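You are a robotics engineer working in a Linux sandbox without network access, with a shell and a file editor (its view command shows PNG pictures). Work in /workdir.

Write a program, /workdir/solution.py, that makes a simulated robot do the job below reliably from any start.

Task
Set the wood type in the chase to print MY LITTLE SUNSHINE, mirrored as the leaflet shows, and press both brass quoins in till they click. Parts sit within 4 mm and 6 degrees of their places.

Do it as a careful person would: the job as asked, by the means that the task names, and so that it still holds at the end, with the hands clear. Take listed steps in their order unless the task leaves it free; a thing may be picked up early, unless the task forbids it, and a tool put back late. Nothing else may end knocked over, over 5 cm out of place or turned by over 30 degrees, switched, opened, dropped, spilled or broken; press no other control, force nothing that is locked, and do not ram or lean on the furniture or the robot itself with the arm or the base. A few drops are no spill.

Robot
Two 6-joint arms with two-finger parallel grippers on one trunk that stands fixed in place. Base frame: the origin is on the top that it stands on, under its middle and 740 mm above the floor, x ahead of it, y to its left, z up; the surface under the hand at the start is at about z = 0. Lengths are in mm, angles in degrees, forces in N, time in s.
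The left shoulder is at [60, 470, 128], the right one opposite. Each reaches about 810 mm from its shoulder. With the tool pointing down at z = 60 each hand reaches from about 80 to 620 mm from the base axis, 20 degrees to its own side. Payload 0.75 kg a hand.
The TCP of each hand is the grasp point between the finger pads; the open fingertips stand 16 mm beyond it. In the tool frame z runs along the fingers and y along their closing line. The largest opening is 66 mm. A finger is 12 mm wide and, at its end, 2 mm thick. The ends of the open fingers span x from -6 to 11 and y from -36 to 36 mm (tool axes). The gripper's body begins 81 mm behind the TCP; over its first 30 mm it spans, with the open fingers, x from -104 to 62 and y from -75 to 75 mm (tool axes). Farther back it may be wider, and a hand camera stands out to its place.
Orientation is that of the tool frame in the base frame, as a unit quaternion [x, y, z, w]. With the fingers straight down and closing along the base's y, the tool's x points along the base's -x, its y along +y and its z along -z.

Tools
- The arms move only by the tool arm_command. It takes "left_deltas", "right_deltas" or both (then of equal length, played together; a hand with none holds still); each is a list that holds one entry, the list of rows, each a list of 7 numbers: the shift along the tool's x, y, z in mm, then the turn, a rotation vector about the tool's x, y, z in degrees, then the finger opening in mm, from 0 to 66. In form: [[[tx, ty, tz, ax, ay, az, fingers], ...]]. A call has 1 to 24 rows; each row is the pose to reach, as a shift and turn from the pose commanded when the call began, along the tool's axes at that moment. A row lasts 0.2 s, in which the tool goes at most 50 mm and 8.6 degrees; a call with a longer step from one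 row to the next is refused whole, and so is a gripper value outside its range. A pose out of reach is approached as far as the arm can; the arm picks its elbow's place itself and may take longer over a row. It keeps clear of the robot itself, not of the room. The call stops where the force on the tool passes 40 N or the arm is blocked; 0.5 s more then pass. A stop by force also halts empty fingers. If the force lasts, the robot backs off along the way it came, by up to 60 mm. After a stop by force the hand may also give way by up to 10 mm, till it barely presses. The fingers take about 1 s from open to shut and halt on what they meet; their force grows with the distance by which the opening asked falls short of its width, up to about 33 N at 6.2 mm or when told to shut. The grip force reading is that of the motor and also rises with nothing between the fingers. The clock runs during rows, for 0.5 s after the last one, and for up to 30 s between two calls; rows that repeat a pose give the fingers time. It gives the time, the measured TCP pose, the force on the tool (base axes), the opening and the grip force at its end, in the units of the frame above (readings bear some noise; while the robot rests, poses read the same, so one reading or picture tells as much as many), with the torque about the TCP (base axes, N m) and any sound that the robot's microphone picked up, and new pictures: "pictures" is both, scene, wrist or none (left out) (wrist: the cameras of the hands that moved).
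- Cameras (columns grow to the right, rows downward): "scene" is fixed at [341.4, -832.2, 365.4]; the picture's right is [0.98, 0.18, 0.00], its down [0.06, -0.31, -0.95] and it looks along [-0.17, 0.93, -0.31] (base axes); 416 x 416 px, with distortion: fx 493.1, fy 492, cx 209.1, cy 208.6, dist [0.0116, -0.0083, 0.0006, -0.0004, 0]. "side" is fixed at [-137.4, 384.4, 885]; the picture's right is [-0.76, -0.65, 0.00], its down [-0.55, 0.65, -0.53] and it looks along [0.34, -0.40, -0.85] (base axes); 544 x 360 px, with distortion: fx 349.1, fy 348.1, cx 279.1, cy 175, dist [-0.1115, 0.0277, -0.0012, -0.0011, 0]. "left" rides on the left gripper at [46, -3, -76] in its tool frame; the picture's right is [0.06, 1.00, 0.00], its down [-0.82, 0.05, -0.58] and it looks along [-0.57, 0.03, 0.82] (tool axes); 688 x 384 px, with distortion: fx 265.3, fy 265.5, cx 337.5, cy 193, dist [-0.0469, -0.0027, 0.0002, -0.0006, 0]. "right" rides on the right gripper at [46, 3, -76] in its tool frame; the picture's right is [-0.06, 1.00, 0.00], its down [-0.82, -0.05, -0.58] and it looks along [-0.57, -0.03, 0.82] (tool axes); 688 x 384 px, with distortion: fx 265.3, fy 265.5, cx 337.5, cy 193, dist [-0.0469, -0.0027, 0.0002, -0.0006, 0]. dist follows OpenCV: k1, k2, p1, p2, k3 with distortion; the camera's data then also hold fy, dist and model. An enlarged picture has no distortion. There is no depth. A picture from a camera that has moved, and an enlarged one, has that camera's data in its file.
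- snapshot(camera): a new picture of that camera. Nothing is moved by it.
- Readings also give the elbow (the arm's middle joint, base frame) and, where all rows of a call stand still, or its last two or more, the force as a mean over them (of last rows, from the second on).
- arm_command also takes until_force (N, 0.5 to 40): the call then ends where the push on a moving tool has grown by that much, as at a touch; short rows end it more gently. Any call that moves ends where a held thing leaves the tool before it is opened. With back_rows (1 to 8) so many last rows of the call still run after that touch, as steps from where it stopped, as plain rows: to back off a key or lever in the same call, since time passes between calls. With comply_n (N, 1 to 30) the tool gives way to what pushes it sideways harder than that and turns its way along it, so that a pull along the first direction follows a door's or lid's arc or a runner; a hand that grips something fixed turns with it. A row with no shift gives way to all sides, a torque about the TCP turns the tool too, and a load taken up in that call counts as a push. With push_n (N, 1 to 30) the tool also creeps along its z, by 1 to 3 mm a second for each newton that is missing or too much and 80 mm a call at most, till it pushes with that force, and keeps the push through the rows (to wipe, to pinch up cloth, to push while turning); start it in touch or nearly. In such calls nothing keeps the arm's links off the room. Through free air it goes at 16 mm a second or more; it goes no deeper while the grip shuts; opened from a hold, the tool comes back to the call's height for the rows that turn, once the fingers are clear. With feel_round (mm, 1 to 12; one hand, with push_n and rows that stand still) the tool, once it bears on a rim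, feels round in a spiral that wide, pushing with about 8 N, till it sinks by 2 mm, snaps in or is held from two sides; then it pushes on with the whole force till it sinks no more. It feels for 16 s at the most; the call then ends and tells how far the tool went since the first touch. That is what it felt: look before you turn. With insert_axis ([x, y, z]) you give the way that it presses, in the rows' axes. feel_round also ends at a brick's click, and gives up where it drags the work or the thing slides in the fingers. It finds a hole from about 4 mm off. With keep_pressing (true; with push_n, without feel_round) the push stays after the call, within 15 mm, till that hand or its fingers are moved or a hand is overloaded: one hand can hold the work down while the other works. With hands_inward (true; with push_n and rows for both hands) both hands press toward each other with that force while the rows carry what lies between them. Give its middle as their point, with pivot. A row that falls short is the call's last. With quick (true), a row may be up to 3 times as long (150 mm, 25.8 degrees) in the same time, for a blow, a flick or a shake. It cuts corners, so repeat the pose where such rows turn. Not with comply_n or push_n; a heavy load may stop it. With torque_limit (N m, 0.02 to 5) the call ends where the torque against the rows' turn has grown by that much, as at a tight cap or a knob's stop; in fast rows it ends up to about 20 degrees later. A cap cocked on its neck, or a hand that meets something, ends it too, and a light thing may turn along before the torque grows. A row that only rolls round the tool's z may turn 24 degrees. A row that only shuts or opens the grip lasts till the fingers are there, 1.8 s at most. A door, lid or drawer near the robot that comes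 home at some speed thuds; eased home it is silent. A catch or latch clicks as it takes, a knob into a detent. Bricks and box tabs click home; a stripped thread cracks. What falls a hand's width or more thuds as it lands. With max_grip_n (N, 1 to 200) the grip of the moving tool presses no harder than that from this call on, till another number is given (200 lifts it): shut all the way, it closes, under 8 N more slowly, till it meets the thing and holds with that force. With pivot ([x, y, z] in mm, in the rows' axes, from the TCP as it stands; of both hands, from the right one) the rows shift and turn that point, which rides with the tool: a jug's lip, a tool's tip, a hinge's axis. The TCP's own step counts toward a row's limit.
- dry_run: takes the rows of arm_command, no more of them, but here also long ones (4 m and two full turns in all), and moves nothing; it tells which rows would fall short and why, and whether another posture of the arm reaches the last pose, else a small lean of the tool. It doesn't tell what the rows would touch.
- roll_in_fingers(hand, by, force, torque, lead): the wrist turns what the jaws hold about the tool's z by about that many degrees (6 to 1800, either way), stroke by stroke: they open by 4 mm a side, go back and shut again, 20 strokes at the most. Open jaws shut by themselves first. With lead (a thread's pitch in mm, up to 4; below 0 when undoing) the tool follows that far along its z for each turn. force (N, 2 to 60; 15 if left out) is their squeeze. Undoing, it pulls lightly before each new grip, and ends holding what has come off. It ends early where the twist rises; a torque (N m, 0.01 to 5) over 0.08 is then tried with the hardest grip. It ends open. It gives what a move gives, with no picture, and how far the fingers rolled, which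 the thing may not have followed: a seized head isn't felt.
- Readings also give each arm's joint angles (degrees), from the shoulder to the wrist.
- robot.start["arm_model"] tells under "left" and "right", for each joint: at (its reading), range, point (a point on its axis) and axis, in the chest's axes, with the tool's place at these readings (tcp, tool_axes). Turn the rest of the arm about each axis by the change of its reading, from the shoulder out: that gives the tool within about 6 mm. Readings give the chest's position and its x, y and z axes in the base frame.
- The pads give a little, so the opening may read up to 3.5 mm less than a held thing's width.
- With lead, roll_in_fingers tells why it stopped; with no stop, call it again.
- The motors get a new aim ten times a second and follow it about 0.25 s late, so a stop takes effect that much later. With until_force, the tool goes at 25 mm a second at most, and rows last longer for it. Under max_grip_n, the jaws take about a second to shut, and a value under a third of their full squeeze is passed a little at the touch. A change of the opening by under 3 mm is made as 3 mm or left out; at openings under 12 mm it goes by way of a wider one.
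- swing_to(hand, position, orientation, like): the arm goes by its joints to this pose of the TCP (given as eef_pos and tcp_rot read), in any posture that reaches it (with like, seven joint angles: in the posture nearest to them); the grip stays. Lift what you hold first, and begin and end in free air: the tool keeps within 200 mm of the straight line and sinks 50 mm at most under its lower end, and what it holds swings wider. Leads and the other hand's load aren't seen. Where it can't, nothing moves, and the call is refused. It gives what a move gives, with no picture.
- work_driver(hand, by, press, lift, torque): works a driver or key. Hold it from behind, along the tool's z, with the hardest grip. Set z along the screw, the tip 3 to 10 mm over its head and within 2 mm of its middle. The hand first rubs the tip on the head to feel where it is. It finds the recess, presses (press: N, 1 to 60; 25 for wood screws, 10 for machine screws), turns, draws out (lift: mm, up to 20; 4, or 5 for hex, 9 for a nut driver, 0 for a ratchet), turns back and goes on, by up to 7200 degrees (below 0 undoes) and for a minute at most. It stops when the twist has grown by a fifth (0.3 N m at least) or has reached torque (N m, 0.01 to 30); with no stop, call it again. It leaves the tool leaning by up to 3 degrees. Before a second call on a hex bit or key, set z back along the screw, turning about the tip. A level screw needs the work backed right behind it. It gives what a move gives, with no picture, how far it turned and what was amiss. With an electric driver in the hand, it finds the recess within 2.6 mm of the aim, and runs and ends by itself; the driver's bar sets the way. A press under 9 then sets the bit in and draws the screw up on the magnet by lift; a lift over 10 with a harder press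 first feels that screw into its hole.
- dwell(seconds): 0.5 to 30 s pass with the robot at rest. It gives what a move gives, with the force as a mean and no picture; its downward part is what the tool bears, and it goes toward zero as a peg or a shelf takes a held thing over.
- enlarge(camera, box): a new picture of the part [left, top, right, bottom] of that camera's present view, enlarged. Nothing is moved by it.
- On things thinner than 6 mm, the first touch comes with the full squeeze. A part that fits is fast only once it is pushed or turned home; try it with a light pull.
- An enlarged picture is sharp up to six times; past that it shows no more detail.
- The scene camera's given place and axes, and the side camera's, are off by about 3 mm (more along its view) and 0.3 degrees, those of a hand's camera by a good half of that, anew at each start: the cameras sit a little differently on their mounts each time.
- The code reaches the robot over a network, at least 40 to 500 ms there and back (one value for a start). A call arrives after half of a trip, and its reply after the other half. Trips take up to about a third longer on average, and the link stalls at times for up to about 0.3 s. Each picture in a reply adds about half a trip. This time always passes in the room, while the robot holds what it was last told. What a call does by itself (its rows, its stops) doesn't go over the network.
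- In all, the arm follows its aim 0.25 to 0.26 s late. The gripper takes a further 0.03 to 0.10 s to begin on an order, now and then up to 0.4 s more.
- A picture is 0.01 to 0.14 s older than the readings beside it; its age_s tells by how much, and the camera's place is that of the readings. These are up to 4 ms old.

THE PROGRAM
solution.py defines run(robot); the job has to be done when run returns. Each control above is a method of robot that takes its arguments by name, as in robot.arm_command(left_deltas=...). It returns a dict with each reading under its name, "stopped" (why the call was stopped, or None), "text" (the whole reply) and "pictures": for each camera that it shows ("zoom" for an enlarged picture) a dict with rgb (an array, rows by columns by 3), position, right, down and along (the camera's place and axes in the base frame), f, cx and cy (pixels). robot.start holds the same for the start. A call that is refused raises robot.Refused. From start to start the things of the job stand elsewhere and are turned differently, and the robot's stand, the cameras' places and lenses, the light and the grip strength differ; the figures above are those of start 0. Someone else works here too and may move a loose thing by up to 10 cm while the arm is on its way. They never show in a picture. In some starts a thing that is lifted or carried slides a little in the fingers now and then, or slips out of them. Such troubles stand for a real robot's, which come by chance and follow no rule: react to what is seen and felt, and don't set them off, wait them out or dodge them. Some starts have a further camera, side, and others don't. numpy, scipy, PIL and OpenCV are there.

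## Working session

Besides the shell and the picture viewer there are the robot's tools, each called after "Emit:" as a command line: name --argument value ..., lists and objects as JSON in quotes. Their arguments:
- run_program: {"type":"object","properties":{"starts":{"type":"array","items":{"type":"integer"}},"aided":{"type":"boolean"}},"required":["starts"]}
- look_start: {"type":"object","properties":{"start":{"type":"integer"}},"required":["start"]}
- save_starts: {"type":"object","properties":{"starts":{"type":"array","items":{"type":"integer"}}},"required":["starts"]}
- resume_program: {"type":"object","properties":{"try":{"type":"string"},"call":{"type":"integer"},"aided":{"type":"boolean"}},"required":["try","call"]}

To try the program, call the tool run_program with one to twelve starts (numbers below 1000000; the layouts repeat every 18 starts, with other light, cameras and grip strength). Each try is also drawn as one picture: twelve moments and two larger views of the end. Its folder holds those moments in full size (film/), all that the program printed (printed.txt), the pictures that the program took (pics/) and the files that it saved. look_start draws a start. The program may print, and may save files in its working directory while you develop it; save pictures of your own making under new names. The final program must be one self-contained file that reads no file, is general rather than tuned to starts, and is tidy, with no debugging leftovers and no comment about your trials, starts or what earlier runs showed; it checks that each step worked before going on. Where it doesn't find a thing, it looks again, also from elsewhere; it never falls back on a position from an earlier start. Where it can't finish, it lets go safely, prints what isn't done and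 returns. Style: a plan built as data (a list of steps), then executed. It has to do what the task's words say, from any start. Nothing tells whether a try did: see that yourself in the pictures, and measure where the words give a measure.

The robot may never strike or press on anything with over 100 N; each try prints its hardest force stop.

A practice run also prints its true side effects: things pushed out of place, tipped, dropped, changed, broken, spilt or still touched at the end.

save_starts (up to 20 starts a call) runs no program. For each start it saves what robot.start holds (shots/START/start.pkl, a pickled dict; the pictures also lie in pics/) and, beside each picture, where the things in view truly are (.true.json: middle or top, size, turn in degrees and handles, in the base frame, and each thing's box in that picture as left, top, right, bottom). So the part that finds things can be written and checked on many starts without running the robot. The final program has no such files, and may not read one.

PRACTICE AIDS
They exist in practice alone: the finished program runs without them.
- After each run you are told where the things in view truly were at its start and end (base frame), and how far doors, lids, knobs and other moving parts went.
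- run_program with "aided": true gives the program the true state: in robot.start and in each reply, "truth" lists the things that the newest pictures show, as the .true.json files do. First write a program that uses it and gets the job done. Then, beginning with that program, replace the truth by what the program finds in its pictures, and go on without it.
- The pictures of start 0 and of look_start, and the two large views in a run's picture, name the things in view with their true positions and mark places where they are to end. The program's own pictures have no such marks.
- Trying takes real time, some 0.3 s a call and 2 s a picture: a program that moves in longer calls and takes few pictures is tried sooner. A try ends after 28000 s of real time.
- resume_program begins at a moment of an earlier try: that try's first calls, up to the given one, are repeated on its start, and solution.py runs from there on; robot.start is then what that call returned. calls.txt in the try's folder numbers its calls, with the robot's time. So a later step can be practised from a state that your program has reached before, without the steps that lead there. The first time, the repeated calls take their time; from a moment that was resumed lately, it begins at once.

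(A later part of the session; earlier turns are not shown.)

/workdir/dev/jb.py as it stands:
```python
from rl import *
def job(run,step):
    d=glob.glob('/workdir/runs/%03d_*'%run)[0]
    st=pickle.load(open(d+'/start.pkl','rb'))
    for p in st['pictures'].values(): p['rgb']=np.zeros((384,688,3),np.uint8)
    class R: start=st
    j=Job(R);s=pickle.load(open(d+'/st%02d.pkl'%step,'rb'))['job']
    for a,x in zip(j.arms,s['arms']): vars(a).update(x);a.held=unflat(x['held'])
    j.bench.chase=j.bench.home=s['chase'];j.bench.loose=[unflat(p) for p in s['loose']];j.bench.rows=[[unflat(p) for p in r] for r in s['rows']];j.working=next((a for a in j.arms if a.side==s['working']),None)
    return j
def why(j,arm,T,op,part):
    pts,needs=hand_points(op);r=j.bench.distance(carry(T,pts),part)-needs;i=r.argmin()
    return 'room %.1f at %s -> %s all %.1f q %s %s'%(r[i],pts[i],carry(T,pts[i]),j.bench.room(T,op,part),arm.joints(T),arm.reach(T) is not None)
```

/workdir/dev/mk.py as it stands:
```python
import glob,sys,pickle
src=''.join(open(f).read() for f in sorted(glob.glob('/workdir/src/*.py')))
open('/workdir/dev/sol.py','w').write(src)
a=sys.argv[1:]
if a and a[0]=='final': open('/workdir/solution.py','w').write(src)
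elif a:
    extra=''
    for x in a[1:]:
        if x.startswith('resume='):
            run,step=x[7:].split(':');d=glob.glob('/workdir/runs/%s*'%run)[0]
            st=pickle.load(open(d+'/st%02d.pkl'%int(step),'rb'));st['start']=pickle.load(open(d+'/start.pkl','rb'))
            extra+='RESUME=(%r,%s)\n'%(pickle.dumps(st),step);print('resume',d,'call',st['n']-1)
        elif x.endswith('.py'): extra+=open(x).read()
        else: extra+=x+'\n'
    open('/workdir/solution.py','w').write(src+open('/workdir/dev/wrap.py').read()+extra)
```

```bash
cd /workdir; python dev/mk.py; cd dev; ls ../shots; (timeout 550 python k5.py 5 1 10 > k5a.txt 2>&1 &) ; timeout 550 python k5.py 17 6 13 15 > k5b.txt 2>&1; sleep 5; cat k5a.txt k5b.txt; cat q7.py
```

```text
0
1
10
11
12
13
14
15
16
17
2
3
4
5
6
7
8
9
5 16 M:r Y:r blank:sr L:l I:l T:l T:r L:l E:r quoin:- S:l U:sfl N:r S:l H:l I:l N:r E:- heart:- quoin:- 3s
1 16 M:sl Y:r blank:r L:sl I:l T:r T:r L:l E:l quoin:- S:r U:l N:r S:sr H:l I:l N:sr E:- heart:- quoin:- 3s
10 16 M:r Y:r blank:r L:l I:sl T:r T:l L:fl E:l quoin:- S:r U:l N:r S:r H:l I:l N:r E:- heart:- quoin:- 2s
17 16 M:sfr Y:r blank:r L:l I:l T:r T:r L:sfl E:r quoin:- S:r U:l N:r S:r H:l I:l N:r E:- heart:- quoin:- 3s
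6 16 M:r Y:r blank:sr L:l I:l T:r T:l L:l E:r quoin:- S:r U:l N:r S:r H:l I:l N:r E:- heart:- quoin:- 1s
13 16 M:r Y:r blank:sr L:l I:l T:r T:l L:sfl E:l quoin:- S:r U:sl N:r S:r H:l I:l N:sfr E:- heart:- quoin:- 4s
15 16 M:r Y:r blank:r L:l I:l T:r T:r L:l E:sl quoin:- S:r U:sfl N:r S:r H:l I:l N:r E:- heart:- quoin:- 2s
from rl import *
import sys,re
for run in sys.argv[1:]:
    d=glob.glob('/workdir/runs/%s*'%run)[0]
    obs={n:(p,l) for n,p,r,l in observations(d)}
    same=0
    for n,v in rviews(d,set(obs)).items():
        p,l=obs[n];b=v.bench
        v.blockers=[box for box in b.blockers(p,60) if np.linalg.norm(box[0][:3,3]-p)>14]
        part=read_part(v,p,14,b.levels(p));was=re.search(r'-> \(<?(\w+)',l)[1];m=re.search(r'm([\d.]+)> V',l)
        now=part.kind.name if part and part.kind else 'None'
        if (now!=was and not(m and float(m[1])<.5)) or now=='quoin': print(run,n,sh(part),'| was',l.split('->')[1][:70].strip())
        else: same+=1
    print(run,'same',same)
```

```bash
cd /workdir; ls runs; cd dev; (timeout 550 python q7.py 016_start24 > q7a.txt 2>&1 &) ; timeout 550 python q7.py 016_start28 > q7b.txt 2>&1; sleep 20; cat q7a.txt q7b.txt
```

```text
002_start1
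003_start7
004_start7
005_start10
005_start4
005_start7
006_start10
006_start7
007_start7
008_start7
009_start7
010_start3
011_start3
012_start21
013_start21
014_start21
015_start21
016_start24
016_start28
016_start35
017_start24
018_start24
019_start24
020_start24
021_start24
022_start35
016_start24 85 <quoin [377.  -99.9  16.3] tilt1 h s0.91 m0.96> | was (<quoin [ 378.1 -100.    15.3] tilt90 yaw115 h s0.93 m0.96> V)
016_start24 121 <quoin [ 357.8 -224.5   14.7] tilt0 h s0.89 m0.94> | was (<quoin [ 358.1 -224.5   14.9] tilt90 yaw131 h s0.90 m0.94> V)
016_start24 593 <None [372.7 -26.7  17.1] tilt1 h[12.1 21.8 19.5] s0.98 m0.00> | was (<quoin [371.8 -25.2  16.9] tilt0 yaw30 h s0.87 m0.97> V)
016_start24 595 <quoin [370.5 -22.5  12.8] tilt2 h s0.84 m0.93> | was (<quoin [371.  -23.4  16.3] tilt0 yaw-150 h s0.68 m0.94> V)
016_start24 637 <quoin [374.1 -83.1  14. ] tilt0 h s0.98 m0.97> | was (<quoin [374.1 -81.8  14.8] tilt90 yaw179 h s0.98 m0.97> V)
016_start24 658 <quoin [372.1 -26.1  13.2] tilt1 h s0.87 m0.96> | was (<quoin [372.8 -25.2  16.2] tilt0 yaw150 h s0.87 m0.96> V)
016_start24 661 <quoin [372.2 -26.3  15.4] tilt2 h s0.97 m0.97> | was (<quoin [372.  -26.6  16.7] tilt0 yaw150 h s0.97 m0.97> V)
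016_start24 same 65
016_start28 118 <None [ 333.5 -350.5   13.1] tilt40 h[18.7 23.4 16. ] s0.87 m0.00> | was (<M [ 336.3 -356.3   11.1] tilt0 yaw-61 h s0.67 m0.88> V)
016_start28 135 <quoin [ 404.1 -138.3   15.5] tilt1 h s0.85 m0.95> | was (<quoin [ 404.1 -137.9   15.1] tilt90 yaw58 h s0.81 m0.94> V)
016_start28 137 <quoin [462.5  71.   14.9] tilt1 h s0.96 m0.98> | was (<quoin [462.5  70.8  15. ] tilt90 yaw-36 h s0.96 m0.98> V)
016_start28 148 <M [ 333.4 -351.5   15.1] tilt29 h s0.86 m0.97> | was (<N [ 335.4 -352.2   15.3] tilt25 yaw-64 h s0.80 m0.80> V)
016_start28 603 None | was (<M [ 333.3 -350.2   15.3] tilt30 yaw-62 h s0.79 m0.95> V)
016_start28 876 <None [254.3 174.   18.3] tilt5 h[13.5 26.8 19.1] s0.84 m0.00> | was (<L [254.9 174.3  17.6] tilt0 yaw60 h s0.90 m0.98> V)
016_start28 1154 <quoin [461.6  70.4  14.8] tilt0 h s1.00 m0.96> | was (<quoin [461.4  70.2  15. ] tilt90 yaw144 h s1.00 m0.96> V)
016_start28 1176 <None [375.7  53.   17.2] tilt6 h[13.1 21.4 16.1] s0.92 m0.00> | was (<quoin [374.8  54.4  16.3] tilt0 yaw-149 h s0.87 m0.96> V)
016_start28 1179 <quoin [373.7  56.   15. ] tilt1 h s0.94 m0.95> | was (<quoin [373.5  56.4  16.6] tilt0 yaw-149 h s0.94 m0.95> V)
016_start28 1239 <quoin [376.5  35.2  16.6] tilt0 h s1.00 m0.95> | was (<quoin [376.5  34.8  16.9] tilt0 yaw0 h s1.00 m0.95> V)
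016_start28 1243 <None [376.4  39.3  16.9] tilt5 h[15.6 21.4 15.5] s0.90 m0.00> | was (<quoin [376.5  39.2  16.3] tilt0 yaw0 h s0.75 m0.95> V)
016_start28 same 357
```

```bash
cd /workdir; python dev/mk.py dev; cat dev/tr.sh
```

```text
#!/bin/bash
# tr.sh RUNDIR [from to] : compact trace
f=$(ls -d /workdir/runs/$1*)/trace.txt
awk -v a=${2:-0} -v b=${3:-99999} '$1+0>=a && $1+0<=b' $f | sed -E 's/tilt/t/g; s/yaw/y/g; s/ +/ /g; s/\[ /[/g; s/ \]/]/g; s/ h s/ s/g; s/ V\)/)/; s/^ ?([0-9]+) [0-9.]+ /\1 /; s/-0\./0./g; s/\.([] ])/\1/g' | if [ -n "$4" ]; then cat; else grep -v -e ' settle ' -e ' glide ' -e ' pick <' -e ' put_down' -e ' let_go' -e ' set_part' -e 'pick -> True' -e ' insert <' -e 'check_set' ; fi | sed -E 's/observe (\w+) \[[^]]*\] (<[^>]*>)?.*-> /obs \1 /; s/next_move (<\w+)[^>]*> T[^]]*\]/next \1/; s/measure_held \w+ -> None/held/; s/see_chase \w+ -> T[^]]*\]/chase/' | cut -c1-${W:-170}
```

Emit:
run_program --starts '[53,49,41,37]'

```text
start 53: the program ran to its end; ended at 1572 s after 997 calls; force stops 0; side effects: none; picture: runs/023_start53/film.png
truly, at the start (base frame, mm): letter m type block middle [84.0, -321.0, 10.0], turned -79.0 degrees; letter y type block middle [383.0, -35.0, 19.0], turned 77.0 degrees; blank spacing block middle [-34.0, -122.0, 10.0], turned 82.0 degrees; letter l type block middle [252.0, 285.0, 19.0], turned -25.0 degrees; letter i type block middle [181.0, 160.0, 19.0], turned 111.0 degrees; letter t type block middle [286.0, -279.0, 19.0], turned -2.0 degrees; letter t type block middle [300.0, -150.0, 19.0], turned 100.0 degrees; letter l type block middle [327.0, 357.0, 7.0], turned -131.0 degrees; letter e type block middle [405.0, -93.0, 19.0], turned 40.0 degrees; letter s type block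 middle [255.0, -173.0, 19.0], turned -1.0 degrees; letter u type block middle [119.0, 235.0, 19.0], turned 29.0 degrees; letter n type block middle [327.0, -282.0, 19.0], turned -134.0 degrees; letter s type block middle [401.0, -135.0, 19.0], turned -35.0 degrees; letter h type block middle [196.0, 328.0, 19.0], turned -163.0 degrees; letter i type block middle [417.0, 118.0, 19.0], turned 120.0 degrees; letter n type block middle [98.0, -176.0, 15.0], turned -48.0 degrees
truly, at the end (base frame, mm): letter m type block middle [224.0, -91.0, 22.0], turned -90.0 degrees; letter y type block middle [224.0, -73.0, 22.0], turned -90.0 degrees; blank spacing block middle [224.0, -57.0, 20.0], turned 90.0 degrees; letter l type block middle [225.0, -43.0, 22.0], turned -90.0 degrees; letter i type block middle [224.0, -30.0, 22.0], turned -90.0 degrees; letter t type block middle [224.0, 0.0, 22.0], turned -90.0 degrees; letter t type block middle [224.0, -16.0, 22.0], turned -90.0 degrees; letter l type block middle [224.0, 15.0, 22.0], turned -90.0 degrees; letter e type block middle [224.0, 30.0, 22.0], turned -90.0 degrees; letter s type block middle [176.0, -93.0, 22.0], turned -90.0 degrees; letter u type block middle [177.0, -78.0, 22.0], turned -90.0 degrees; letter n type block middle [176.0, 0.0, 22.0], turned -90.0 degrees; letter s type block middle [177.0, -45.0, 22.0], turned -90.0 degrees; letter h type block middle [176.0, -29.0, 22.0], turned 90.0 degrees; letter i type block middle [176.0, -15.0, 22.0], turned -90.0 degrees; letter n type block middle [176.0, -61.0, 22.0], turned -90.0 degrees
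Not done (the quoin didn't go into its place): set the quoin of row 2; press the quoin of row 1 in; press the quoin of row 2 in; proofread; take the hands clear

start 49: the program ran to its end; ended at 2564 s after 1471 calls; force stops 0; side effects: none; picture: runs/023_start49/film.png
truly, at the start (base frame, mm): letter m type block middle [254.0, -339.0, 19.0], turned -46.0 degrees; letter y type block middle [361.0, -59.0, 19.0], turned -173.0 degrees; blank spacing block middle [195.0, -359.0, 10.0], turned 132.0 degrees; letter l type block middle [265.0, 229.0, 19.0], turned 70.0 degrees; letter i type block middle [319.0, 289.0, 19.0], turned -109.0 degrees; letter t type block middle [153.0, -198.0, 19.0], turned 33.0 degrees; letter t type block middle [344.0, 200.0, 19.0], turned 21.0 degrees; letter l type block middle [40.0, 117.0, 7.0], turned 144.0 degrees; letter e type block middle [229.0, -41.0, 19.0], turned -135.0 degrees; letter s type block middle [262.0, -2.0, 19.0], turned 149.0 degrees; letter u type block middle [154.0, 310.0, 19.0], turned 135.0 degrees; letter n type block middle [162.0, -365.0, 11.0], turned -152.0 degrees; letter s type block middle [226.0, -144.0, 19.0], turned 146.0 degrees; letter h type block middle [213.0, 287.0, 19.0], turned 8.0 degrees; letter i type block middle [369.0, 127.0, 19.0], turned -49.0 degrees; letter n type block middle [48.0, -122.0, 15.0], turned -121.0 degrees
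truly, at the end (base frame, mm): letter m type block middle [173.0, -94.0, 22.0], turned -90.0 degrees; letter y type block middle [173.0, -76.0, 22.0], turned -90.0 degrees; blank spacing block middle [173.0, -60.0, 20.0], turned 90.0 degrees; letter l type block middle [174.0, -46.0, 22.0], turned -90.0 degrees; letter i type block middle [126.0, -17.0, 22.0], turned -90.0 degrees; letter t type block middle [174.0, -19.0, 22.0], turned -90.0 degrees; letter t type block middle [174.0, -3.0, 22.0], turned -90.0 degrees; letter l type block middle [174.0, 12.0, 22.0], turned -90.0 degrees; letter e type block middle [174.0, 27.0, 22.0], turned -90.0 degrees; letter s type block middle [125.0, -48.0, 22.0], turned 90.0 degrees; letter u type block middle [125.0, -80.0, 22.0], turned -90.0 degrees; letter n type block middle [126.0, -3.0, 22.0], turned -90.0 degrees; letter s type block middle [125.0, -96.0, 22.0], turned 90.0 degrees; letter h type block middle [126.0, -32.0, 22.0], turned 90.0 degrees; letter i type block middle [174.0, -33.0, 22.0], turned -90.0 degrees; letter n type block middle [126.0, -64.0, 22.0], turned 90.0 degrees
A move was stopped and is begun anew: the arm fell short
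A move was stopped and is begun anew: the arm fell short
A move was stopped and is begun anew: stopped in row 1 (left hand): the held thing left the tool; the commanded pose is now the measured one
All steps are done.

start 41: the program ran to its end; ended at 1387 s after 840 calls; force stops 0; side effects: none; picture: runs/023_start41/film.png
truly, at the start (base frame, mm): letter m type block middle [319.0, -328.0, 19.0], turned -55.0 degrees; letter y type block middle [409.0, -212.0, 19.0], turned 98.0 degrees; blank spacing block middle [189.0, -357.0, 10.0], turned -69.0 degrees; letter l type block middle [406.0, 314.0, 19.0], turned -13.0 degrees; letter i type block middle [280.0, 257.0, 19.0], turned -76.0 degrees; letter t type block middle [369.0, -319.0, 19.0], turned 95.0 degrees; letter t type block middle [427.0, 216.0, 19.0], turned -52.0 degrees; letter l type block middle [237.0, 244.0, 19.0], turned -112.0 degrees; letter e type block middle [460.0, -61.0, 19.0], turned -26.0 degrees; letter s type block middle [455.0, 45.0, 19.0], turned 151.0 degrees; letter u type block middle [138.0, 320.0, 8.0], turned -19.0 degrees; letter n type block middle [104.0, -181.0, 12.0], turned -44.0 degrees; letter s type block middle [365.0, 107.0, 19.0], turned -164.0 degrees; letter h type block middle [218.0, 360.0, 12.0], turned 157.0 degrees; letter i type block middle [408.0, 103.0, 19.0], turned 82.0 degrees; letter n type block middle [238.0, -328.0, 19.0], turned 86.0 degrees
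truly, at the end (base frame, mm): letter m type block middle [274.0, -93.0, 22.0], turned -90.0 degrees; letter y type block middle [274.0, -75.0, 22.0], turned -90.0 degrees; blank spacing block middle [274.0, -59.0, 20.0], turned -90.0 degrees; letter l type block middle [275.0, 13.0, 22.0], turned -90.0 degrees; letter i type block middle [227.0, -17.0, 22.0], turned 90.0 degrees; letter t type block middle [275.0, -2.0, 22.0], turned -90.0 degrees; letter t type block middle [275.0, -18.0, 22.0], turned -90.0 degrees; letter l type block middle [275.0, -45.0, 22.0], turned -90.0 degrees; letter e type block middle [274.0, 28.0, 22.0], turned -90.0 degrees; letter s type block middle [227.0, -47.0, 22.0], turned -90.0 degrees; letter u type block middle [227.0, -80.0, 22.0], turned -90.0 degrees; letter n type block middle [227.0, -63.0, 22.0], turned 90.0 degrees; letter s type block middle [226.0, -95.0, 22.0], turned 90.0 degrees; letter h type block middle [227.0, -31.0, 22.0], turned 90.0 degrees; letter i type block middle [275.0, -32.0, 22.0], turned 90.0 degrees; letter n type block middle [226.0, -2.0, 22.0], turned 90.0 degrees
All steps are done.

start 37: the program ran to its end; ended at 1213 s after 799 calls; force stops 0; side effects: none; picture: runs/023_start37/film.png
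truly, at the start (base frame, mm): letter m type block middle [11.0, -106.0, 12.0], turned -177.0 degrees; letter y type block middle [268.0, -208.0, 19.0], turned -18.0 degrees; blank spacing block middle [182.0, -219.0, 17.0], turned 67.0 degrees; letter l type block middle [68.0, 288.0, 19.0], turned -174.0 degrees; letter i type block middle [187.0, 268.0, 19.0], turned -178.0 degrees; letter t type block middle [167.0, -163.0, 19.0], turned -24.0 degrees; letter t type block middle [359.0, 24.0, 19.0], turned 140.0 degrees; letter l type block middle [239.0, 320.0, 19.0], turned 125.0 degrees; letter e type block middle [264.0, 4.0, 19.0], turned 115.0 degrees; letter s type block middle [250.0, -130.0, 19.0], turned 78.0 degrees; letter u type block middle [120.0, 265.0, 19.0], turned 63.0 degrees; letter n type block middle [67.0, -263.0, 19.0], turned 55.0 degrees; letter s type block middle [367.0, -151.0, 19.0], turned -177.0 degrees; letter h type block middle [284.0, 321.0, 19.0], turned -130.0 degrees; letter i type block middle [349.0, 69.0, 19.0], turned -178.0 degrees; letter n type block middle [238.0, -354.0, 12.0], turned 41.0 degrees
truly, at the end (base frame, mm): letter m type block middle [174.0, -92.0, 22.0], turned -90.0 degrees; letter y type block middle [175.0, -73.0, 22.0], turned -90.0 degrees; blank spacing block middle [174.0, -57.0, 20.0], turned 90.0 degrees; letter l type block middle [174.0, -43.0, 22.0], turned -90.0 degrees; letter i type block middle [126.0, -15.0, 22.0], turned -90.0 degrees; letter t type block middle [174.0, -16.0, 22.0], turned -90.0 degrees; letter t type block middle [174.0, 0.0, 22.0], turned -90.0 degrees; letter l type block middle [174.0, 15.0, 22.0], turned -90.0 degrees; letter e type block middle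 [174.0, 29.0, 22.0], turned -90.0 degrees; letter s type block middle [126.0, -94.0, 22.0], turned 90.0 degrees; letter u type block middle [126.0, -78.0, 22.0], turned -90.0 degrees; letter n type block middle [126.0, -62.0, 22.0], turned 90.0 degrees; letter s type block middle [126.0, -46.0, 22.0], turned 90.0 degrees; letter h type block middle [127.0, -30.0, 22.0], turned -90.0 degrees; letter i type block middle [174.0, -30.0, 22.0], turned -90.0 degrees; letter n type block middle [126.0, -1.0, 22.0], turned -90.0 degrees
All steps are done.
```

```bash
cd /workdir; grep -n "=== step" runs/023_start53/trace.txt | tail -5; W=200 dev/tr.sh 023_start53 $(grep "=== step 21" runs/023_start53/trace.txt | awk '{print $1}') 99999 | head -120
```

```text
601: 605 1047.8  === step 18 set E in row 2 wall 1169
625: 623 1076.5  === step 19 set heart in row 2 wall 1208
649: 643 1110.0  === step 20 look over the type wall 1251
673: 666 1120.0  === step 21 set the quoin of row 1 wall 1270
731: 732 1216.7  === step 22 set the quoin of row 2 wall 1379
666 see_in_row left 0 2 -> <blank [228.9 -52.4 20] t0 y-0 s0.92 m0.00> 
666 astray -> [] cpu2.2
666 === step 21 set the quoin of row 1 wall 1270
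666 next <quoin -> <left ax[0 0 1] z[0.9 0.3 0] o32 site[327.6 -20.3 15]> 
668 obs left (<quoin [363.2 -72.4 14.9] t90 y-43 s0.97 m0.00>) 
679 held <quoin [0.3 0.8 19.6] t90 y180 s0.96 m0.00> rot[0.4 19.3 0.3] 
687 obs left (<quoin [327.7 -19.9 15] t90 y-31 s0.98 m0.00>) 
687 next <quoin -> <left ax[0 -1 0] z[0.8 0 0.7] o34 site[327.1 19.7 17]> 
689 obs left (<quoin [329.1 -19.7 14.2] t90 y-30 s0.76 m0.00>) 
699 held <quoin [2.7 0.7 17.5] t131 y-91 s0.98 m0.00> rot[-1 -40.5 0.3] 
707 obs left (<quoin [329.2 22.2 16.7] t0 y-30 s0.89 m0.96>) 
707 next <quoin -> <left ax[0 1 0] z[0 0 -1] o34 siteNone> 
709 obs left (<quoin [328 19.1 16.5] t0 y150 s0.75 m0.96>) cpu1.3
719 held <quoin [3.3 -1 21] t179 y90 s0.77 m0.91> rot[0.9 0.1 0.5] 
720 chase d[0.3 0.1 1 0.1 0.1 0] 
732 see_in_row left 0 9 -> <quoin [228.5 51.9 19.9] t0 y-0 s0.80 m0.96> 
732 === step 22 set the quoin of row 2 wall 1379
732 next <quoin -> <left ax[0 0 1] z[0.9 0.3 0] o32 site[326.4 79.7 15]> cpu2.2
734 obs left (<quoin [379.7 181.6 8] t90 y113 s1.00 m0.00>) 
741 held <quoin [3.4 0.7 14.5] t90 y-0 s1.00 m0.00> rot[0 -20 0.3] 
748 obs left (<quoin [327.5 80.3 8.9] t90 y150 s1.00 m0.00>) 
748 next <quoin -> <left ax[0 0 1] z[0.9 0.3 0] o32 site[326.6 59.7 15]> 
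750 obs left (<quoin [327.4 80.3 8.9] t90 y150 s1.00 m0.00>) 
757 held <quoin [4.4 0.7 13.4] t90 y-0 s1.00 m0.00> rot[0.1 -20 0.2] 
764 obs left (<quoin [327.1 60.8 8.8] t90 y150 s1.00 m0.00>) 
764 next <quoin -> <left ax[0 0 1] z[0.9 0.3 0] o32 site[326.6 59.7 15]> 
766 obs left (<quoin [327 60.6 9] t90 y150 s1.00 m0.00>) 
773 held <quoin [3.4 0.7 14.3] t90 y-0 s1.00 m0.00> rot[0 -20.1 0.3] 
780 obs left (<quoin [326.6 60.8 9] t90 y150 s1.00 m0.00>) 
780 next <quoin -> <left ax[0 0 1] z[0.9 0.3 0] o32 site[326.6 59.7 15]> 
782 obs left (<quoin [326.3 60.8 9.1] t90 y150 s1.00 m0.00>) 
790 held <quoin [4.9 0.7 16] t90 y-1 s1.00 m0.00> rot[0 -19.6 0.5] 
797 obs left (<quoin [326.7 61.2 8.9] t90 y150 s1.00 m0.00>) 
797 next <quoin -> <left ax[0 0 1] z[0.9 0.3 0] o32 site[326.6 59.7 15]> cpu1.1
799 obs left (<quoin [326.7 61.3 9.2] t90 y150 s1.00 m0.00>) 
806 held <quoin [3.4 0.7 14.2] t90 y-1 s1.00 m0.00> rot[0 -20.1 0.6] 
813 obs left (<quoin [328.6 59.6 9] t90 y150 s1.00 m0.00>) 
813 next <quoin -> <left ax[0 0 1] z[0.9 0.3 0] o32 site[326.6 59.7 15]> 
815 obs left (<quoin [328.7 59.6 8.8] t90 y150 s1.00 m0.00>) 
822 held <quoin [4.2 0.7 15.7] t90 y-0 s1.00 m0.00> rot[0.1 -19.8 0.2] 
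829 obs left (<quoin [326.5 60.8 8.9] t90 y150 s1.00 m0.00>) 
829 next <quoin -> <left ax[0 0 1] z[0.9 0.3 0] o32 site[326.6 59.7 15]> 
831 obs left (<quoin [326.6 61.2 8.6] t90 y150 s1.00 m0.00>) 
840 held <quoin [4.2 0.7 13.6] t90 y-1 s1.00 m0.00> rot[0 -21.5 0.7] 
847 obs left (<quoin [326.8 60.6 9.2] t90 y150 s1.00 m0.00>) 
847 next <quoin -> <left ax[0 0 1] z[0.9 0.3 0] o32 site[326.6 59.7 15]> cpu1.0
849 obs left (<quoin [327.3 60.4 9.1] t90 y150 s1.00 m0.00>) 
856 held <quoin [3.6 0.7 15.2] t90 y0 s1.00 m0.00> rot[0.1 -19.8 0.1] 
863 obs left (<quoin [327.5 60.3 9] t90 y150 s1.00 m0.00>) 
863 next <quoin -> <left ax[0 0 1] z[0.9 0.3 0] o32 site[326.6 59.7 15]> cpu1.1
865 obs left (<quoin [327.5 60.3 8.7] t90 y150 s1.00 m0.00>) 
872 held <quoin [4.2 0.7 14] t90 y-0 s1.00 m0.00> rot[0.1 -20.2 0.4] 
879 obs left (<quoin [328.4 58.6 8.7] t90 y150 s1.00 m0.00>) cpu1.2
879 next <quoin -> <left ax[0 0 1] z[0.9 0.3 0] o32 site[326.6 59.7 15]> cpu1.0
881 obs left (<quoin [328.4 58.6 9.1] t90 y150 s1.00 m0.00>) 
888 held <quoin [3.1 0.7 15.2] t90 y-0 s1.00 m0.00> rot[0.1 -19.8 0.3] 
895 obs left (<quoin [327.4 60.1 8.9] t90 y150 s1.00 m0.00>) 
895 next <quoin -> <left ax[0 0 1] z[0.9 0.3 0] o32 site[326.6 59.7 15]> cpu1.1
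897 obs left (<quoin [327.4 59.7 8.9] t90 y150 s1.00 m0.00>) 
904 held <quoin [4.2 0.7 14.3] t90 y-0 s1.00 m0.00> rot[0.1 -20 0.2] 
913 obs left (<quoin [328.1 58.5 9] t90 y150 s1.00 m0.00>) 
913 next <quoin -> <left ax[0 0 1] z[0.9 0.3 0] o32 site[326.6 59.7 15]> cpu1.0
915 obs left (<quoin [328.1 58.8 8.9] t90 y150 s1.00 m0.00>) 
922 held <quoin [4.1 0.7 15] t90 y-0 s1.00 m0.00> rot[0.1 -20 0.2] 
929 obs left (<quoin [327.7 60.9 9] t90 y150 s1.00 m0.00>) 
929 next <quoin -> <left ax[0 0 1] z[0.9 0.3 0] o32 site[326.6 59.7 15]> cpu1.0
931 obs left (<quoin [327.7 61.1 8.9] t90 y150 s1.00 m0.00>) 
938 held <quoin [3.4 0.7 15.1] t90 y-0 s1.00 m0.00> rot[0 -19.9 0.3] 
945 obs left (<quoin [327 60.8 9.3] t90 y150 s1.00 m0.00>) 
945 next <quoin -> <left ax[0 0 1] z[0.9 0.3 0] o32 site[326.6 59.7 15]> 
947 obs left (<quoin [327 60.7 8.9] t90 y150 s1.00 m0.00>) 
955 held <quoin [3.6 0.7 14.4] t90 y-0 s1.00 m0.00> rot[0 -20.1 0.3] 
962 obs left (<quoin [326.1 59.7 8.8] t90 y150 s1.00 m0.00>) 
962 next <quoin -> <left ax[0 0 1] z[0.9 0.3 0] o32 site[326.6 59.7 15]> cpu1.0
964 obs left (<quoin [326.4 59.6 9.4] t90 y150 s1.00 m0.00>) 
971 held <quoin [5.4 0.7 15.4] t90 y-0 s1.00 m0.00> rot[0 -19.5 0.3] 
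978 obs left (<quoin [328.1 60.7 8.9] t90 y150 s1.00 m0.00>) 
978 next <quoin -> <left ax[0 0 1] z[0.9 0.3 0] o32 site[326.6 59.7 15]> cpu1.0
980 obs left (<quoin [328.2 60.8 8.8] t90 y150 s1.00 m0.00>) 
987 held <quoin [4.4 0.7 14.1] t90 y-0 s1.00 m0.00> rot[0.1 -19.8 0.2] 
994 obs left (<quoin [326.9 60.6 9] t90 y150 s1.00 m0.00>) 
994 clear_hand
994 recover
997 end wall 1740
997 loose <O [331 164.8 17.6] t0 y-176 s0.97 m0.97>
997 loose <A [271.1 220.8 17.4] t0 y4 s0.79 m0.98>
997 loose <R [329.3 276.8 17.5] t0 y-3 s0.90 m0.93>
997 loose <quoin [326.9 60.6 9] t90 y150 s1.00 m0.00>
```

View /workdir/runs/023_start53/film.png

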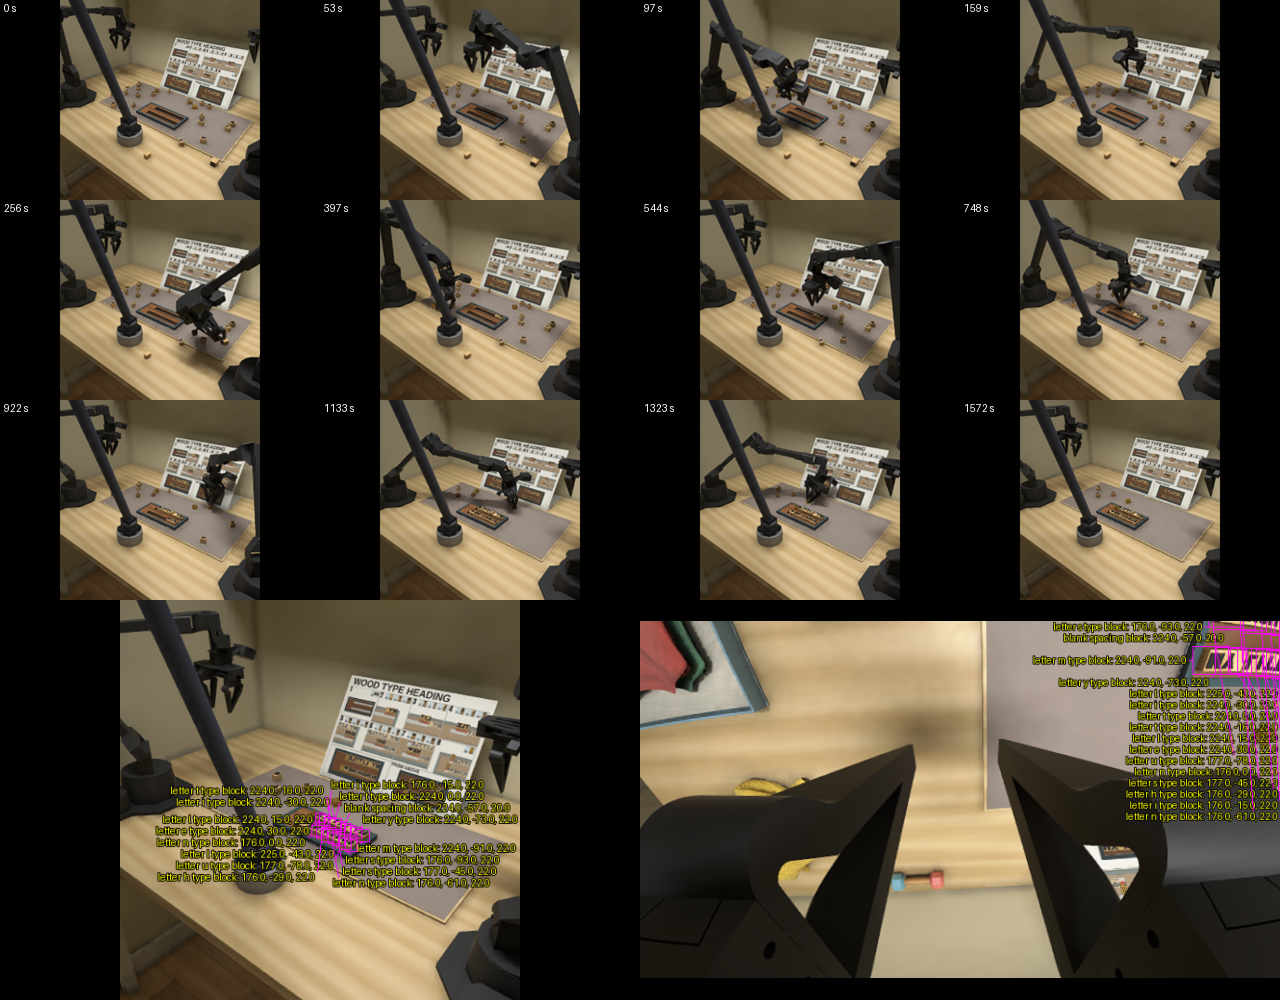

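```bash
cd /workdir; grep -n "quoin" runs/023_start53/trace.txt | head -12 | cut -c1-220; cat dev/v.py; python dev/v.py 023_start53 668 687 734 741 748 750
```

```text
43:  94  158.9    observe left [368.5 -75.5  15. ] -> (<quoin [363.6 -72.2  14.7] tilt90 yaw-43 h s0.80 m0.90> V)  cpu1.7
59: 116  215.1   observe left [379.1 179.2  14.6] <None [379.1 179.2  14.6] tilt0 yaw114 h[19.6 21.7 15.6] s0.89 m0.00> -> (<quoin [380.5 184.   14.6] tilt90 yaw113 h s0.86 m0.93> V)  
60: 116  215.1  identify -> (<quoin [380.5 184.   14.6] tilt90 yaw113 h s0.86 m0.93> False)  cpu1.1
673: 666 1120.0  === step 21 set the quoin of row 1 wall 1270
675: 666 1120.0   next_move <quoin [363.6 -72.2  14.7] tilt90 yaw-43 h s0.80 m0.90> T[228.7  50.4  20. ] -> <left ax[0. 0. 1.] z[-0.9  0.3  0. ] o32 site[327.6 -20.3  15. ]>  
676: 666 1120.0   pick <quoin [363.6 -72.2  14.7] tilt90 yaw-43 h s0.80 m0.90> <left ax[0. 0. 1.] z[-0.9  0.3  0. ] o32 site[327.6 -20.3  15. ]>
677: 668 1124.4    observe left [363.6 -72.2  14.7] <quoin [363.6 -72.2  14.7] tilt90 yaw-43 h s0.80 m0.90> -> (<quoin [363.2 -72.4  14.9] tilt90 yaw-43 h s0.97 m0.00> V)  
685: 679 1139.1    measure_held left -> None <quoin [ 0.3 -0.8 19.6] tilt90 yaw180 h s0.96 m0.00> rot[-0.4 19.3 -0.3] 
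691: 687 1149.5    observe left [327.6 -20.3  15. ] <quoin [327.6 -20.3  15. ] tilt90 yaw-30 h s0.96 m0.00> 14 -> (<quoin [327.7 -19.9  15. ] tilt90 yaw-31 h s0.98 m0.00> V)  
692: 687 1149.5   next_move <quoin [327.7 -19.9  15. ] tilt90 yaw-31 h s0.98 m0.00> T[228.7  50.4  20. ] -> <left ax[-0. -1. -0.] z[-0.8  0.  -0.7] o34 site[327.1  19.7  17. ]>  
693: 687 1149.5   pick <quoin [327.7 -19.9  15. ] tilt90 yaw-31 h s0.98 m0.00> <left ax[-0. -1. -0.] z[-0.8  0.  -0.7] o34 site[327.1  19.7  17. ]>
694: 689 1155.1    observe left [327.7 -19.9  15. ] <quoin [327.7 -19.9  15. ] tilt90 yaw-31 h s0.98 m0.00> -> (<quoin [329.1 -19.7  14.2] tilt90 yaw-30 h s0.76 m0.00> V)  
from rl import *
import sys,os
d=glob.glob('/workdir/runs/%s*'%sys.argv[1])[0];ns=list(map(int,sys.argv[2:]));V=rviews(d,ns);ims=[];S=int(os.environ.get('S',320))
for n in ns:
    if n in V:
        im=V[n].rgb.copy();im=cv2.resize(im,None,fx=S/im.shape[1],fy=S/im.shape[1],interpolation=cv2.INTER_AREA);cv2.putText(im,str(n),(5,20),0,.6,(255,0,0),2);ims.append(im)
mont(ims,min(len(ims),1280//S))
```

View /workdir/dev/a.png

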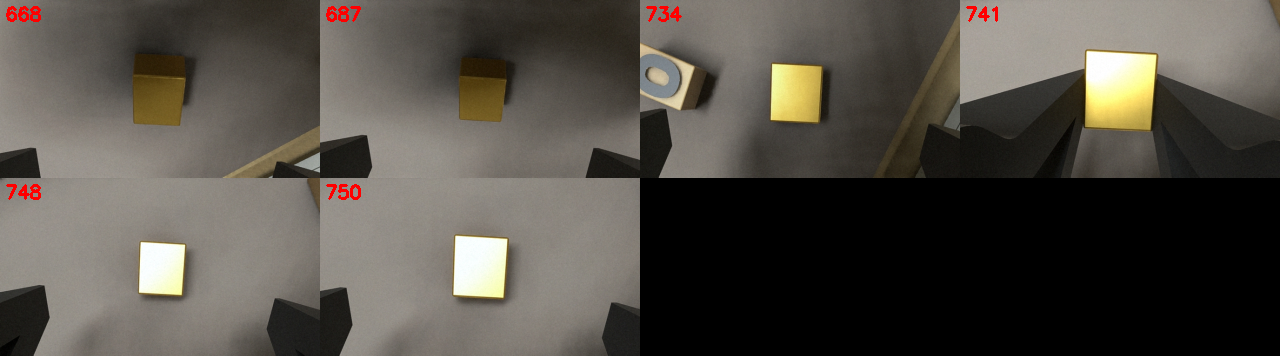

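```bash
cd /workdir; for r in 023_start49 023_start41 023_start37 023_start53; do echo $r; grep -E "=== step|end wall" runs/$r/trace.txt | awk '{printf "%s:%s(%d) ", $5,$7,$2-t; t=$2} END {print ""}'; done; W=150 dev/tr.sh 023_start49 | grep -v "see_in_row.*-> <" | grep -n -E "STOP|TEXT|survey|clear_hand|turn_puzzles|pick -> False|=== step" | head -70
```

```text
023_start49
0:the(0) 1:the(112) 2:M(120) 3:Y(32) 4:blank(42) 5:L(1163) 6:I(40) 7:T(29) 8:T(31) 9:L(39) 10:E(111) 11:S(33) 12:U(38) 13:N(66) 14:S(79) 15:H(39) 16:I(45) 17:N(34) 18:E(92) 19:heart(55) 20:over(65) 21:the(2) 22:the(107) 23:the(72) 24:the(59) 25:wall(19) 26:the(18) 3078:(10) 
023_start41
0:the(0) 1:the(106) 2:M(161) 3:Y(30) 4:blank(34) 5:L(126) 6:I(42) 7:T(37) 8:T(35) 9:L(42) 10:E(38) 11:S(41) 12:U(40) 13:N(105) 14:S(52) 15:H(46) 16:I(39) 17:N(36) 18:E(37) 19:heart(35) 20:over(38) 21:the(32) 22:the(81) 23:the(63) 24:the(21) 25:wall(24) 26:the(33) 1555:(4) 
023_start37
0:the(0) 1:the(99) 2:M(83) 3:Y(76) 4:blank(31) 5:L(31) 6:I(66) 7:T(35) 8:T(31) 9:L(33) 10:E(39) 11:S(38) 12:U(34) 13:N(42) 14:S(33) 15:H(32) 16:I(37) 17:N(39) 18:E(62) 19:heart(27) 20:over(104) 21:the(9) 22:the(94) 23:the(63) 24:the(23) 25:wall(16) 26:the(16) 1410:(9) 
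023_start53
0:the(0) 1:the(105) 2:M(116) 3:Y(82) 4:blank(34) 5:L(205) 6:I(32) 7:T(29) 8:T(36) 9:L(30) 10:E(88) 11:S(32) 12:U(28) 13:N(36) 14:S(58) 15:H(29) 16:I(36) 17:N(30) 18:E(34) 19:heart(28) 20:over(33) 21:the(10) 22:the(96) 1740:(355) 
1:0 === step 0 find the chase and gauge the arms wall 0
7:51 === step 1 find the parts wall 100
8:51 survey f
71:125 === step 2 set M in row 1 wall 244
76:144 === step 3 set Y in row 1 wall 281
81:166 === step 4 set blank in row 1 wall 323
82:166 turn_puzzles f
85:169 TEXT ["right hand out of reach, approached as far as the arm can: row 3 (row 3: the arm would meet the robot's body; short by 9.0 mm and 0.0 degre
86:169 clear_hand
92:175 survey f None 1
251:353 survey f [188.1 -360 0] 1
277:384 turn_puzzles f
280:386 pick -> False cpu1.4
284:389 TEXT ["right hand out of reach, approached as far as the arm can: row 3 (row 3: the arm would meet the robot's body; short by 6.0 mm and 0.0 degre
285:389 clear_hand
299:404 survey f None 1
512:627 survey f [188.2 -359.4 0] 2
563:685 turn_puzzles f
598:761 === step 5 set L in row 1 wall 1703
603:784 === step 6 set I in row 1 wall 1746
608:805 === step 7 set T in row 1 wall 1778
613:824 === step 8 set T in row 1 wall 1811
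618:848 === step 9 set L in row 1 wall 1850
621:858 STOP stopped in row 1 (left hand): the held thing left the tool; the commanded pose is now the measured one
622:858 TEXT ['stopped in row 1 (left hand): the held thing left the tool; the commanded pose is now the measured one']
623:858 clear_hand
637:923 === step 10 set E in row 1 wall 1967
642:947 === step 11 set S in row 2 wall 2010
647:969 === step 12 set U in row 2 wall 2058
656:1010 === step 13 set N in row 2 wall 2133
665:1054 === step 14 set S in row 2 wall 2219
670:1081 === step 15 set H in row 2 wall 2268
675:1106 === step 16 set I in row 2 wall 2319
680:1130 === step 17 set N in row 2 wall 2362
693:1190 === step 18 set E in row 2 wall 2464
702:1230 === step 19 set heart in row 2 wall 2535
711:1267 === step 20 look over the type wall 2616
715:1287 === step 21 set the quoin of row 1 wall 2630
728:1355 === step 22 set the quoin of row 2 wall 2766
737:1402 === step 23 press the quoin of row 1 in wall 2870
746:1427 TEXT ['heard: snap']
749:1430 === step 24 press the quoin of row 2 in wall 3008
751:1439 TEXT ['heard: snap']
754:1442 === step 25 proofread wall 3041
768:1469 === step 26 take the hands clear wall 3070
```

```bash
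cd /workdir; W=190 dev/tr.sh 023_start49 166 176 1; echo ...; W=190 dev/tr.sh 023_start49 384 404 1 | head -30; echo ...; W=190 dev/tr.sh 023_start49 685 761; grep -m3 "TEXT" runs/023_start49/trace.txt
```

```text
166 see_in_row right 0 1 -> <Y [165.9 -71.3 21.1] t0 y-0 s0.93 m0.92> 
166 === step 4 set blank in row 1 wall 323
166 set_part 0 2
166 turn_puzzles f
166 shift_move <None [186.8 -357.3 10.2] t0 y-137 h[13.7 21.7 20.1] s0.90 m0.00> -> <right ax[0 -1 0] z[0.2 0 -1] o34 site[205.9 -303.8 17]> 
166 pick <None [186.8 -357.3 10.2] t0 y-137 h[13.7 21.7 20.1] s0.90 m0.00> <right ax[0 -1 0] z[0.2 0 -1] o34 site[205.9 -303.8 17]>
168 obs right (<None [186.7 -357.4 10.4] t0 y-138 h[13.7 21.7 20.7] s1.00 m0.00>) 
169 TEXT ["right hand out of reach, approached as far as the arm can: row 3 (row 3: the arm would meet the robot's body; short by 9.0 mm and 0.0 degrees)"]
169 clear_hand
169 recover
170 glide T[192.5 -364.8 99.8] -> None off[-2.6 0 -4.6] F[2.7 0.3 -11.5] w33.3 
171 identify <None [186.7 -357.4 10.4] t0 y-138 h[13.7 21.7 20.7] s1.00 m0.00>
173 obs right (<None [186.4 -357.8 10.2] t0 y-139 h[13.8 21.8 20.2] s0.91 m0.00>) 
175 obs right (<None [186.9 -357.2 10.1] t0 y-137 h[13.8 21.8 19.9] s0.86 m0.00>) 
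175 identify -> (<None [186.9 -357.2 10.1] t0 y-137 h[13.8 21.8 19.9] s0.86 m0.00> False) cpu1.3
175 survey f None 1
176 scan right 1
...
384 obs right (None) cpu2.0
384 turn_puzzles f
384 shift_move <None [100.7 -96.6 12.6] t0 y178 h[20.2 23.6 10.9] s0.72 m0.00> -> <right ax[1 0 0] z[0 0 -1] o32 site[225.8 -223.8 12.4]> 
384 pick <None [100.7 -96.6 12.6] t0 y178 h[20.2 23.6 10.9] s0.72 m0.00> <right ax[1 0 0] z[0 0 -1] o32 site[225.8 -223.8 12.4]>
386 obs right (<None [98.2 -99.4 14.5] t0 y-90 h[20 21.2 15.3] s0.81 m0.00>) cpu1.3
386 pick -> False cpu1.4
386 shift_move <None [522.3 -431.4 10.2] t6 y-180 h[16.9 18.7 21.2] s0.83 m0.00> -> None 
386 shift_move <None [187.8 -359.9 9.9] t0 y-138 h[14.1 22.1 19.6] s0.92 m0.00> -> <right ax[0 -1 0] z[0.2 0 -1] o34 site[205.9 -303.8 16.8]> 
386 pick <None [187.8 -359.9 9.9] t0 y-138 h[14.1 22.1 19.6] s0.92 m0.00> <right ax[0 -1 0] z[0.2 0 -1] o34 site[205.9 -303.8 16.8]>
388 obs right (<None [186.5 -357.4 10.3] t0 y-138 h[14 21.9 20.4] s1.00 m0.00>) 
389 TEXT ["right hand out of reach, approached as far as the arm can: row 3 (row 3: the arm would meet the robot's body; short by 6.0 mm and 0.0 degrees)"]
389 clear_hand
389 recover
390 glide T[192.6 -364.1 97.8] -> None off[-4.3 -1.6 -4] F[1.7 2.7 -11.2] w34.2 
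391 identify <None [522.3 -431.4 10.2] t6 y-180 h[16.9 18.7 21.2] s0.83 m0.00>
393 obs right (None) 
393 identify -> (None False) cpu1.4
393 identify <None [186.5 -357.4 10.3] t0 y-138 h[14 21.9 20.4] s1.00 m0.00>
395 obs right (<None [186.1 -356.8 10.2] t0 y-139 h[13.8 21.9 19.9] s0.90 m0.00>) 
397 obs right (<None [186.7 -357.2 10.1] t0 y-137 h[13.8 21.8 19.8] s0.84 m0.00>) 
397 identify -> (<None [186.7 -357.2 10.1] t0 y-137 h[13.8 21.8 19.8] s0.84 m0.00> False) cpu2.0
397 identify <None [98.2 -99.4 14.5] t0 y-90 h[20 21.2 15.3] s0.81 m0.00>
400 obs right (<None [88.2 -103.5 24.6] t0 y91 h[22.7 21.5 12.8] s0.75 m0.00>) cpu2.5
402 obs right (<None [93.6 -105.4 23.1] t0 y89 h[21.7 23.1 9.5] s0.72 m0.00>) cpu1.3
404 obs right (None) 
404 identify -> (None False) cpu4.7
404 survey f None 1
...
685 obs right (None) cpu2.2
685 turn_puzzles f
685 shift_move <None [524.8 -458.3 15.8] t40 y-100 h[17.1 23.1 21.2] s0.91 m0.00> -> None 
685 shift_move <None [187.7 -461.6 11] t0 y110 h[17.3 21.6 22.4] s1.00 m0.00> -> <right ax[0 1 0] z[0.4 0 0.9] o34 site[245.9 -303.8 18.2]> 
687 obs right (<None [188 -456.2 10.7] t0 y110 h[17.1 21.7 21.5] s1.00 m0.00>) 
694 held <None [2.9 0.5 17.3] t157 y90 h[17.4 21.8 21.5] s1.00 m0.00> rot[0.1 -23.1 0.2] 
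701 obs right (<None [246.1 -304.6 18] t0 y120 h[16.9 21.7 22.3] s0.96 m0.00>) 
701 identify <None [524.8 -458.3 15.8] t40 y-100 h[17.1 23.1 21.2] s0.91 m0.00>
701 identify -> (<None [524.8 -458.3 15.8] t40 y-100 h[17.1 23.1 21.2] s0.91 m0.00> False) 
701 identify <None [532.6 -430.4 9.3] t0 y-96 h[21.3 23.3 18.7] s0.83 m0.00>
703 obs right (<None [536.3 -429.6 12.4] t44 y-179 h[23.3 23.4 11.1] s0.93 m0.00>) 
705 obs right (None) 
705 identify -> (None False) cpu2.8
705 identify <None [186.5 -357.9 9.3] t0 y-138 h[13.9 21.9 18] s1.00 m0.00>
707 obs right (<None [188.1 -359.8 9.8] t0 y131 h[22.1 20.5 19.8] s0.88 m0.00>) 
709 obs right (<None [186.9 -357.1 10.1] t0 y-137 h[13.7 21.7 19.7] s0.85 m0.00>) 
709 identify -> (<None [186.9 -357.1 10.1] t0 y-137 h[13.7 21.7 19.7] s0.85 m0.00> False) cpu1.5
709 identify <None [246.1 -304.6 18] t0 y120 h[16.9 21.7 22.3] s0.96 m0.00>
711 obs right (<None [246 -304.9 18] t0 y120 h[17.1 21.8 22.2] s0.91 m0.00>) 
713 obs right (<None [245 -302.8 18] t0 y119 h[17.1 21.5 22.2] s0.88 m0.00>) 
716 obs right (<N [244.4 -306.4 18] t90 y122 s0.89 m0.92>) 
716 identify -> (<N [244.4 -306.4 18] t90 y122 s0.89 m0.92> False) cpu1.6
716 shift_move <None [532.6 -430.4 9.3] t0 y-96 h[21.3 23.3 18.7] s0.83 m0.00> -> None 
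716 shift_move <None [186.5 -357.9 9.3] t0 y-138 h[13.9 21.9 18] s1.00 m0.00> -> <right ax[1 0 0] z[0 0.5 0.9] o26 site[165.9 -283.9 16]> 
718 obs right (<None [187.3 -356.5 9.8] t0 y-138 h[13.9 21.8 19.2] s1.00 m0.00>) 
725 held <None [1.6 0.4 18.5] t151 y1 h[13.8 22.2 19.3] s1.00 m0.00> rot[0.1 -29.1 0.5] 
732 obs right (<None [166.4 -283.6 17.1] t0 y-150 h[13.9 21.8 20] s1.00 m0.00>) 
732 identify <None [166.4 -283.6 17.1] t0 y-150 h[13.9 21.8 20] s1.00 m0.00>
734 obs right (<None [165.9 -284.4 17] t0 y-150 h[13.9 21.9 19.7] s0.92 m0.00>) 
737 obs right (<None [165.3 -284.1 17] t0 y-150 h[14 21.9 19.7] s0.99 m0.00>) 
740 obs right (<None [165.3 -286 16.9] t0 y-149 h[14.1 21.8 19.4] s0.92 m0.00>) 
740 identify -> (<None [165.3 -286 16.9] t0 y-149 h[14.1 21.8 19.4] s0.92 m0.00> True) cpu1.6
740 next <blank -> <right ax[0 -1 0] z[0 0 -1] o34 siteNone> 
742 obs right (<blank [166.2 -284.5 17.2] t0 y30 s0.98 m0.00>) 
750 held <blank [2.9 0.3 18.2] t179 y-90 s0.95 m0.00> rot[0 -1 0.3] 
751 chase d[0.3 0.1 0.9 0.6 0.6 0.4] 
761 see_in_row right 0 2 -> <blank [166.6 -57.2 20.1] t0 y-1 s0.90 m0.00> 
761 === step 5 set L in row 1 wall 1703
761 next <L -> <left ax[0 1 0] z[0 0 -1] o34 siteNone> 
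 169  315.5      TEXT ["right hand out of reach, approached as far as the arm can: row 3 (row 3: the arm would meet the robot's body; short by 9.0 mm and 0.0 degrees)"]
 389  771.9      TEXT ["right hand out of reach, approached as far as the arm can: row 3 (row 3: the arm would meet the robot's body; short by 6.0 mm and 0.0 degrees)"]
 858 1628.4    TEXT ['stopped in row 1 (left hand): the held thing left the tool; the commanded pose is now the measured one']
```

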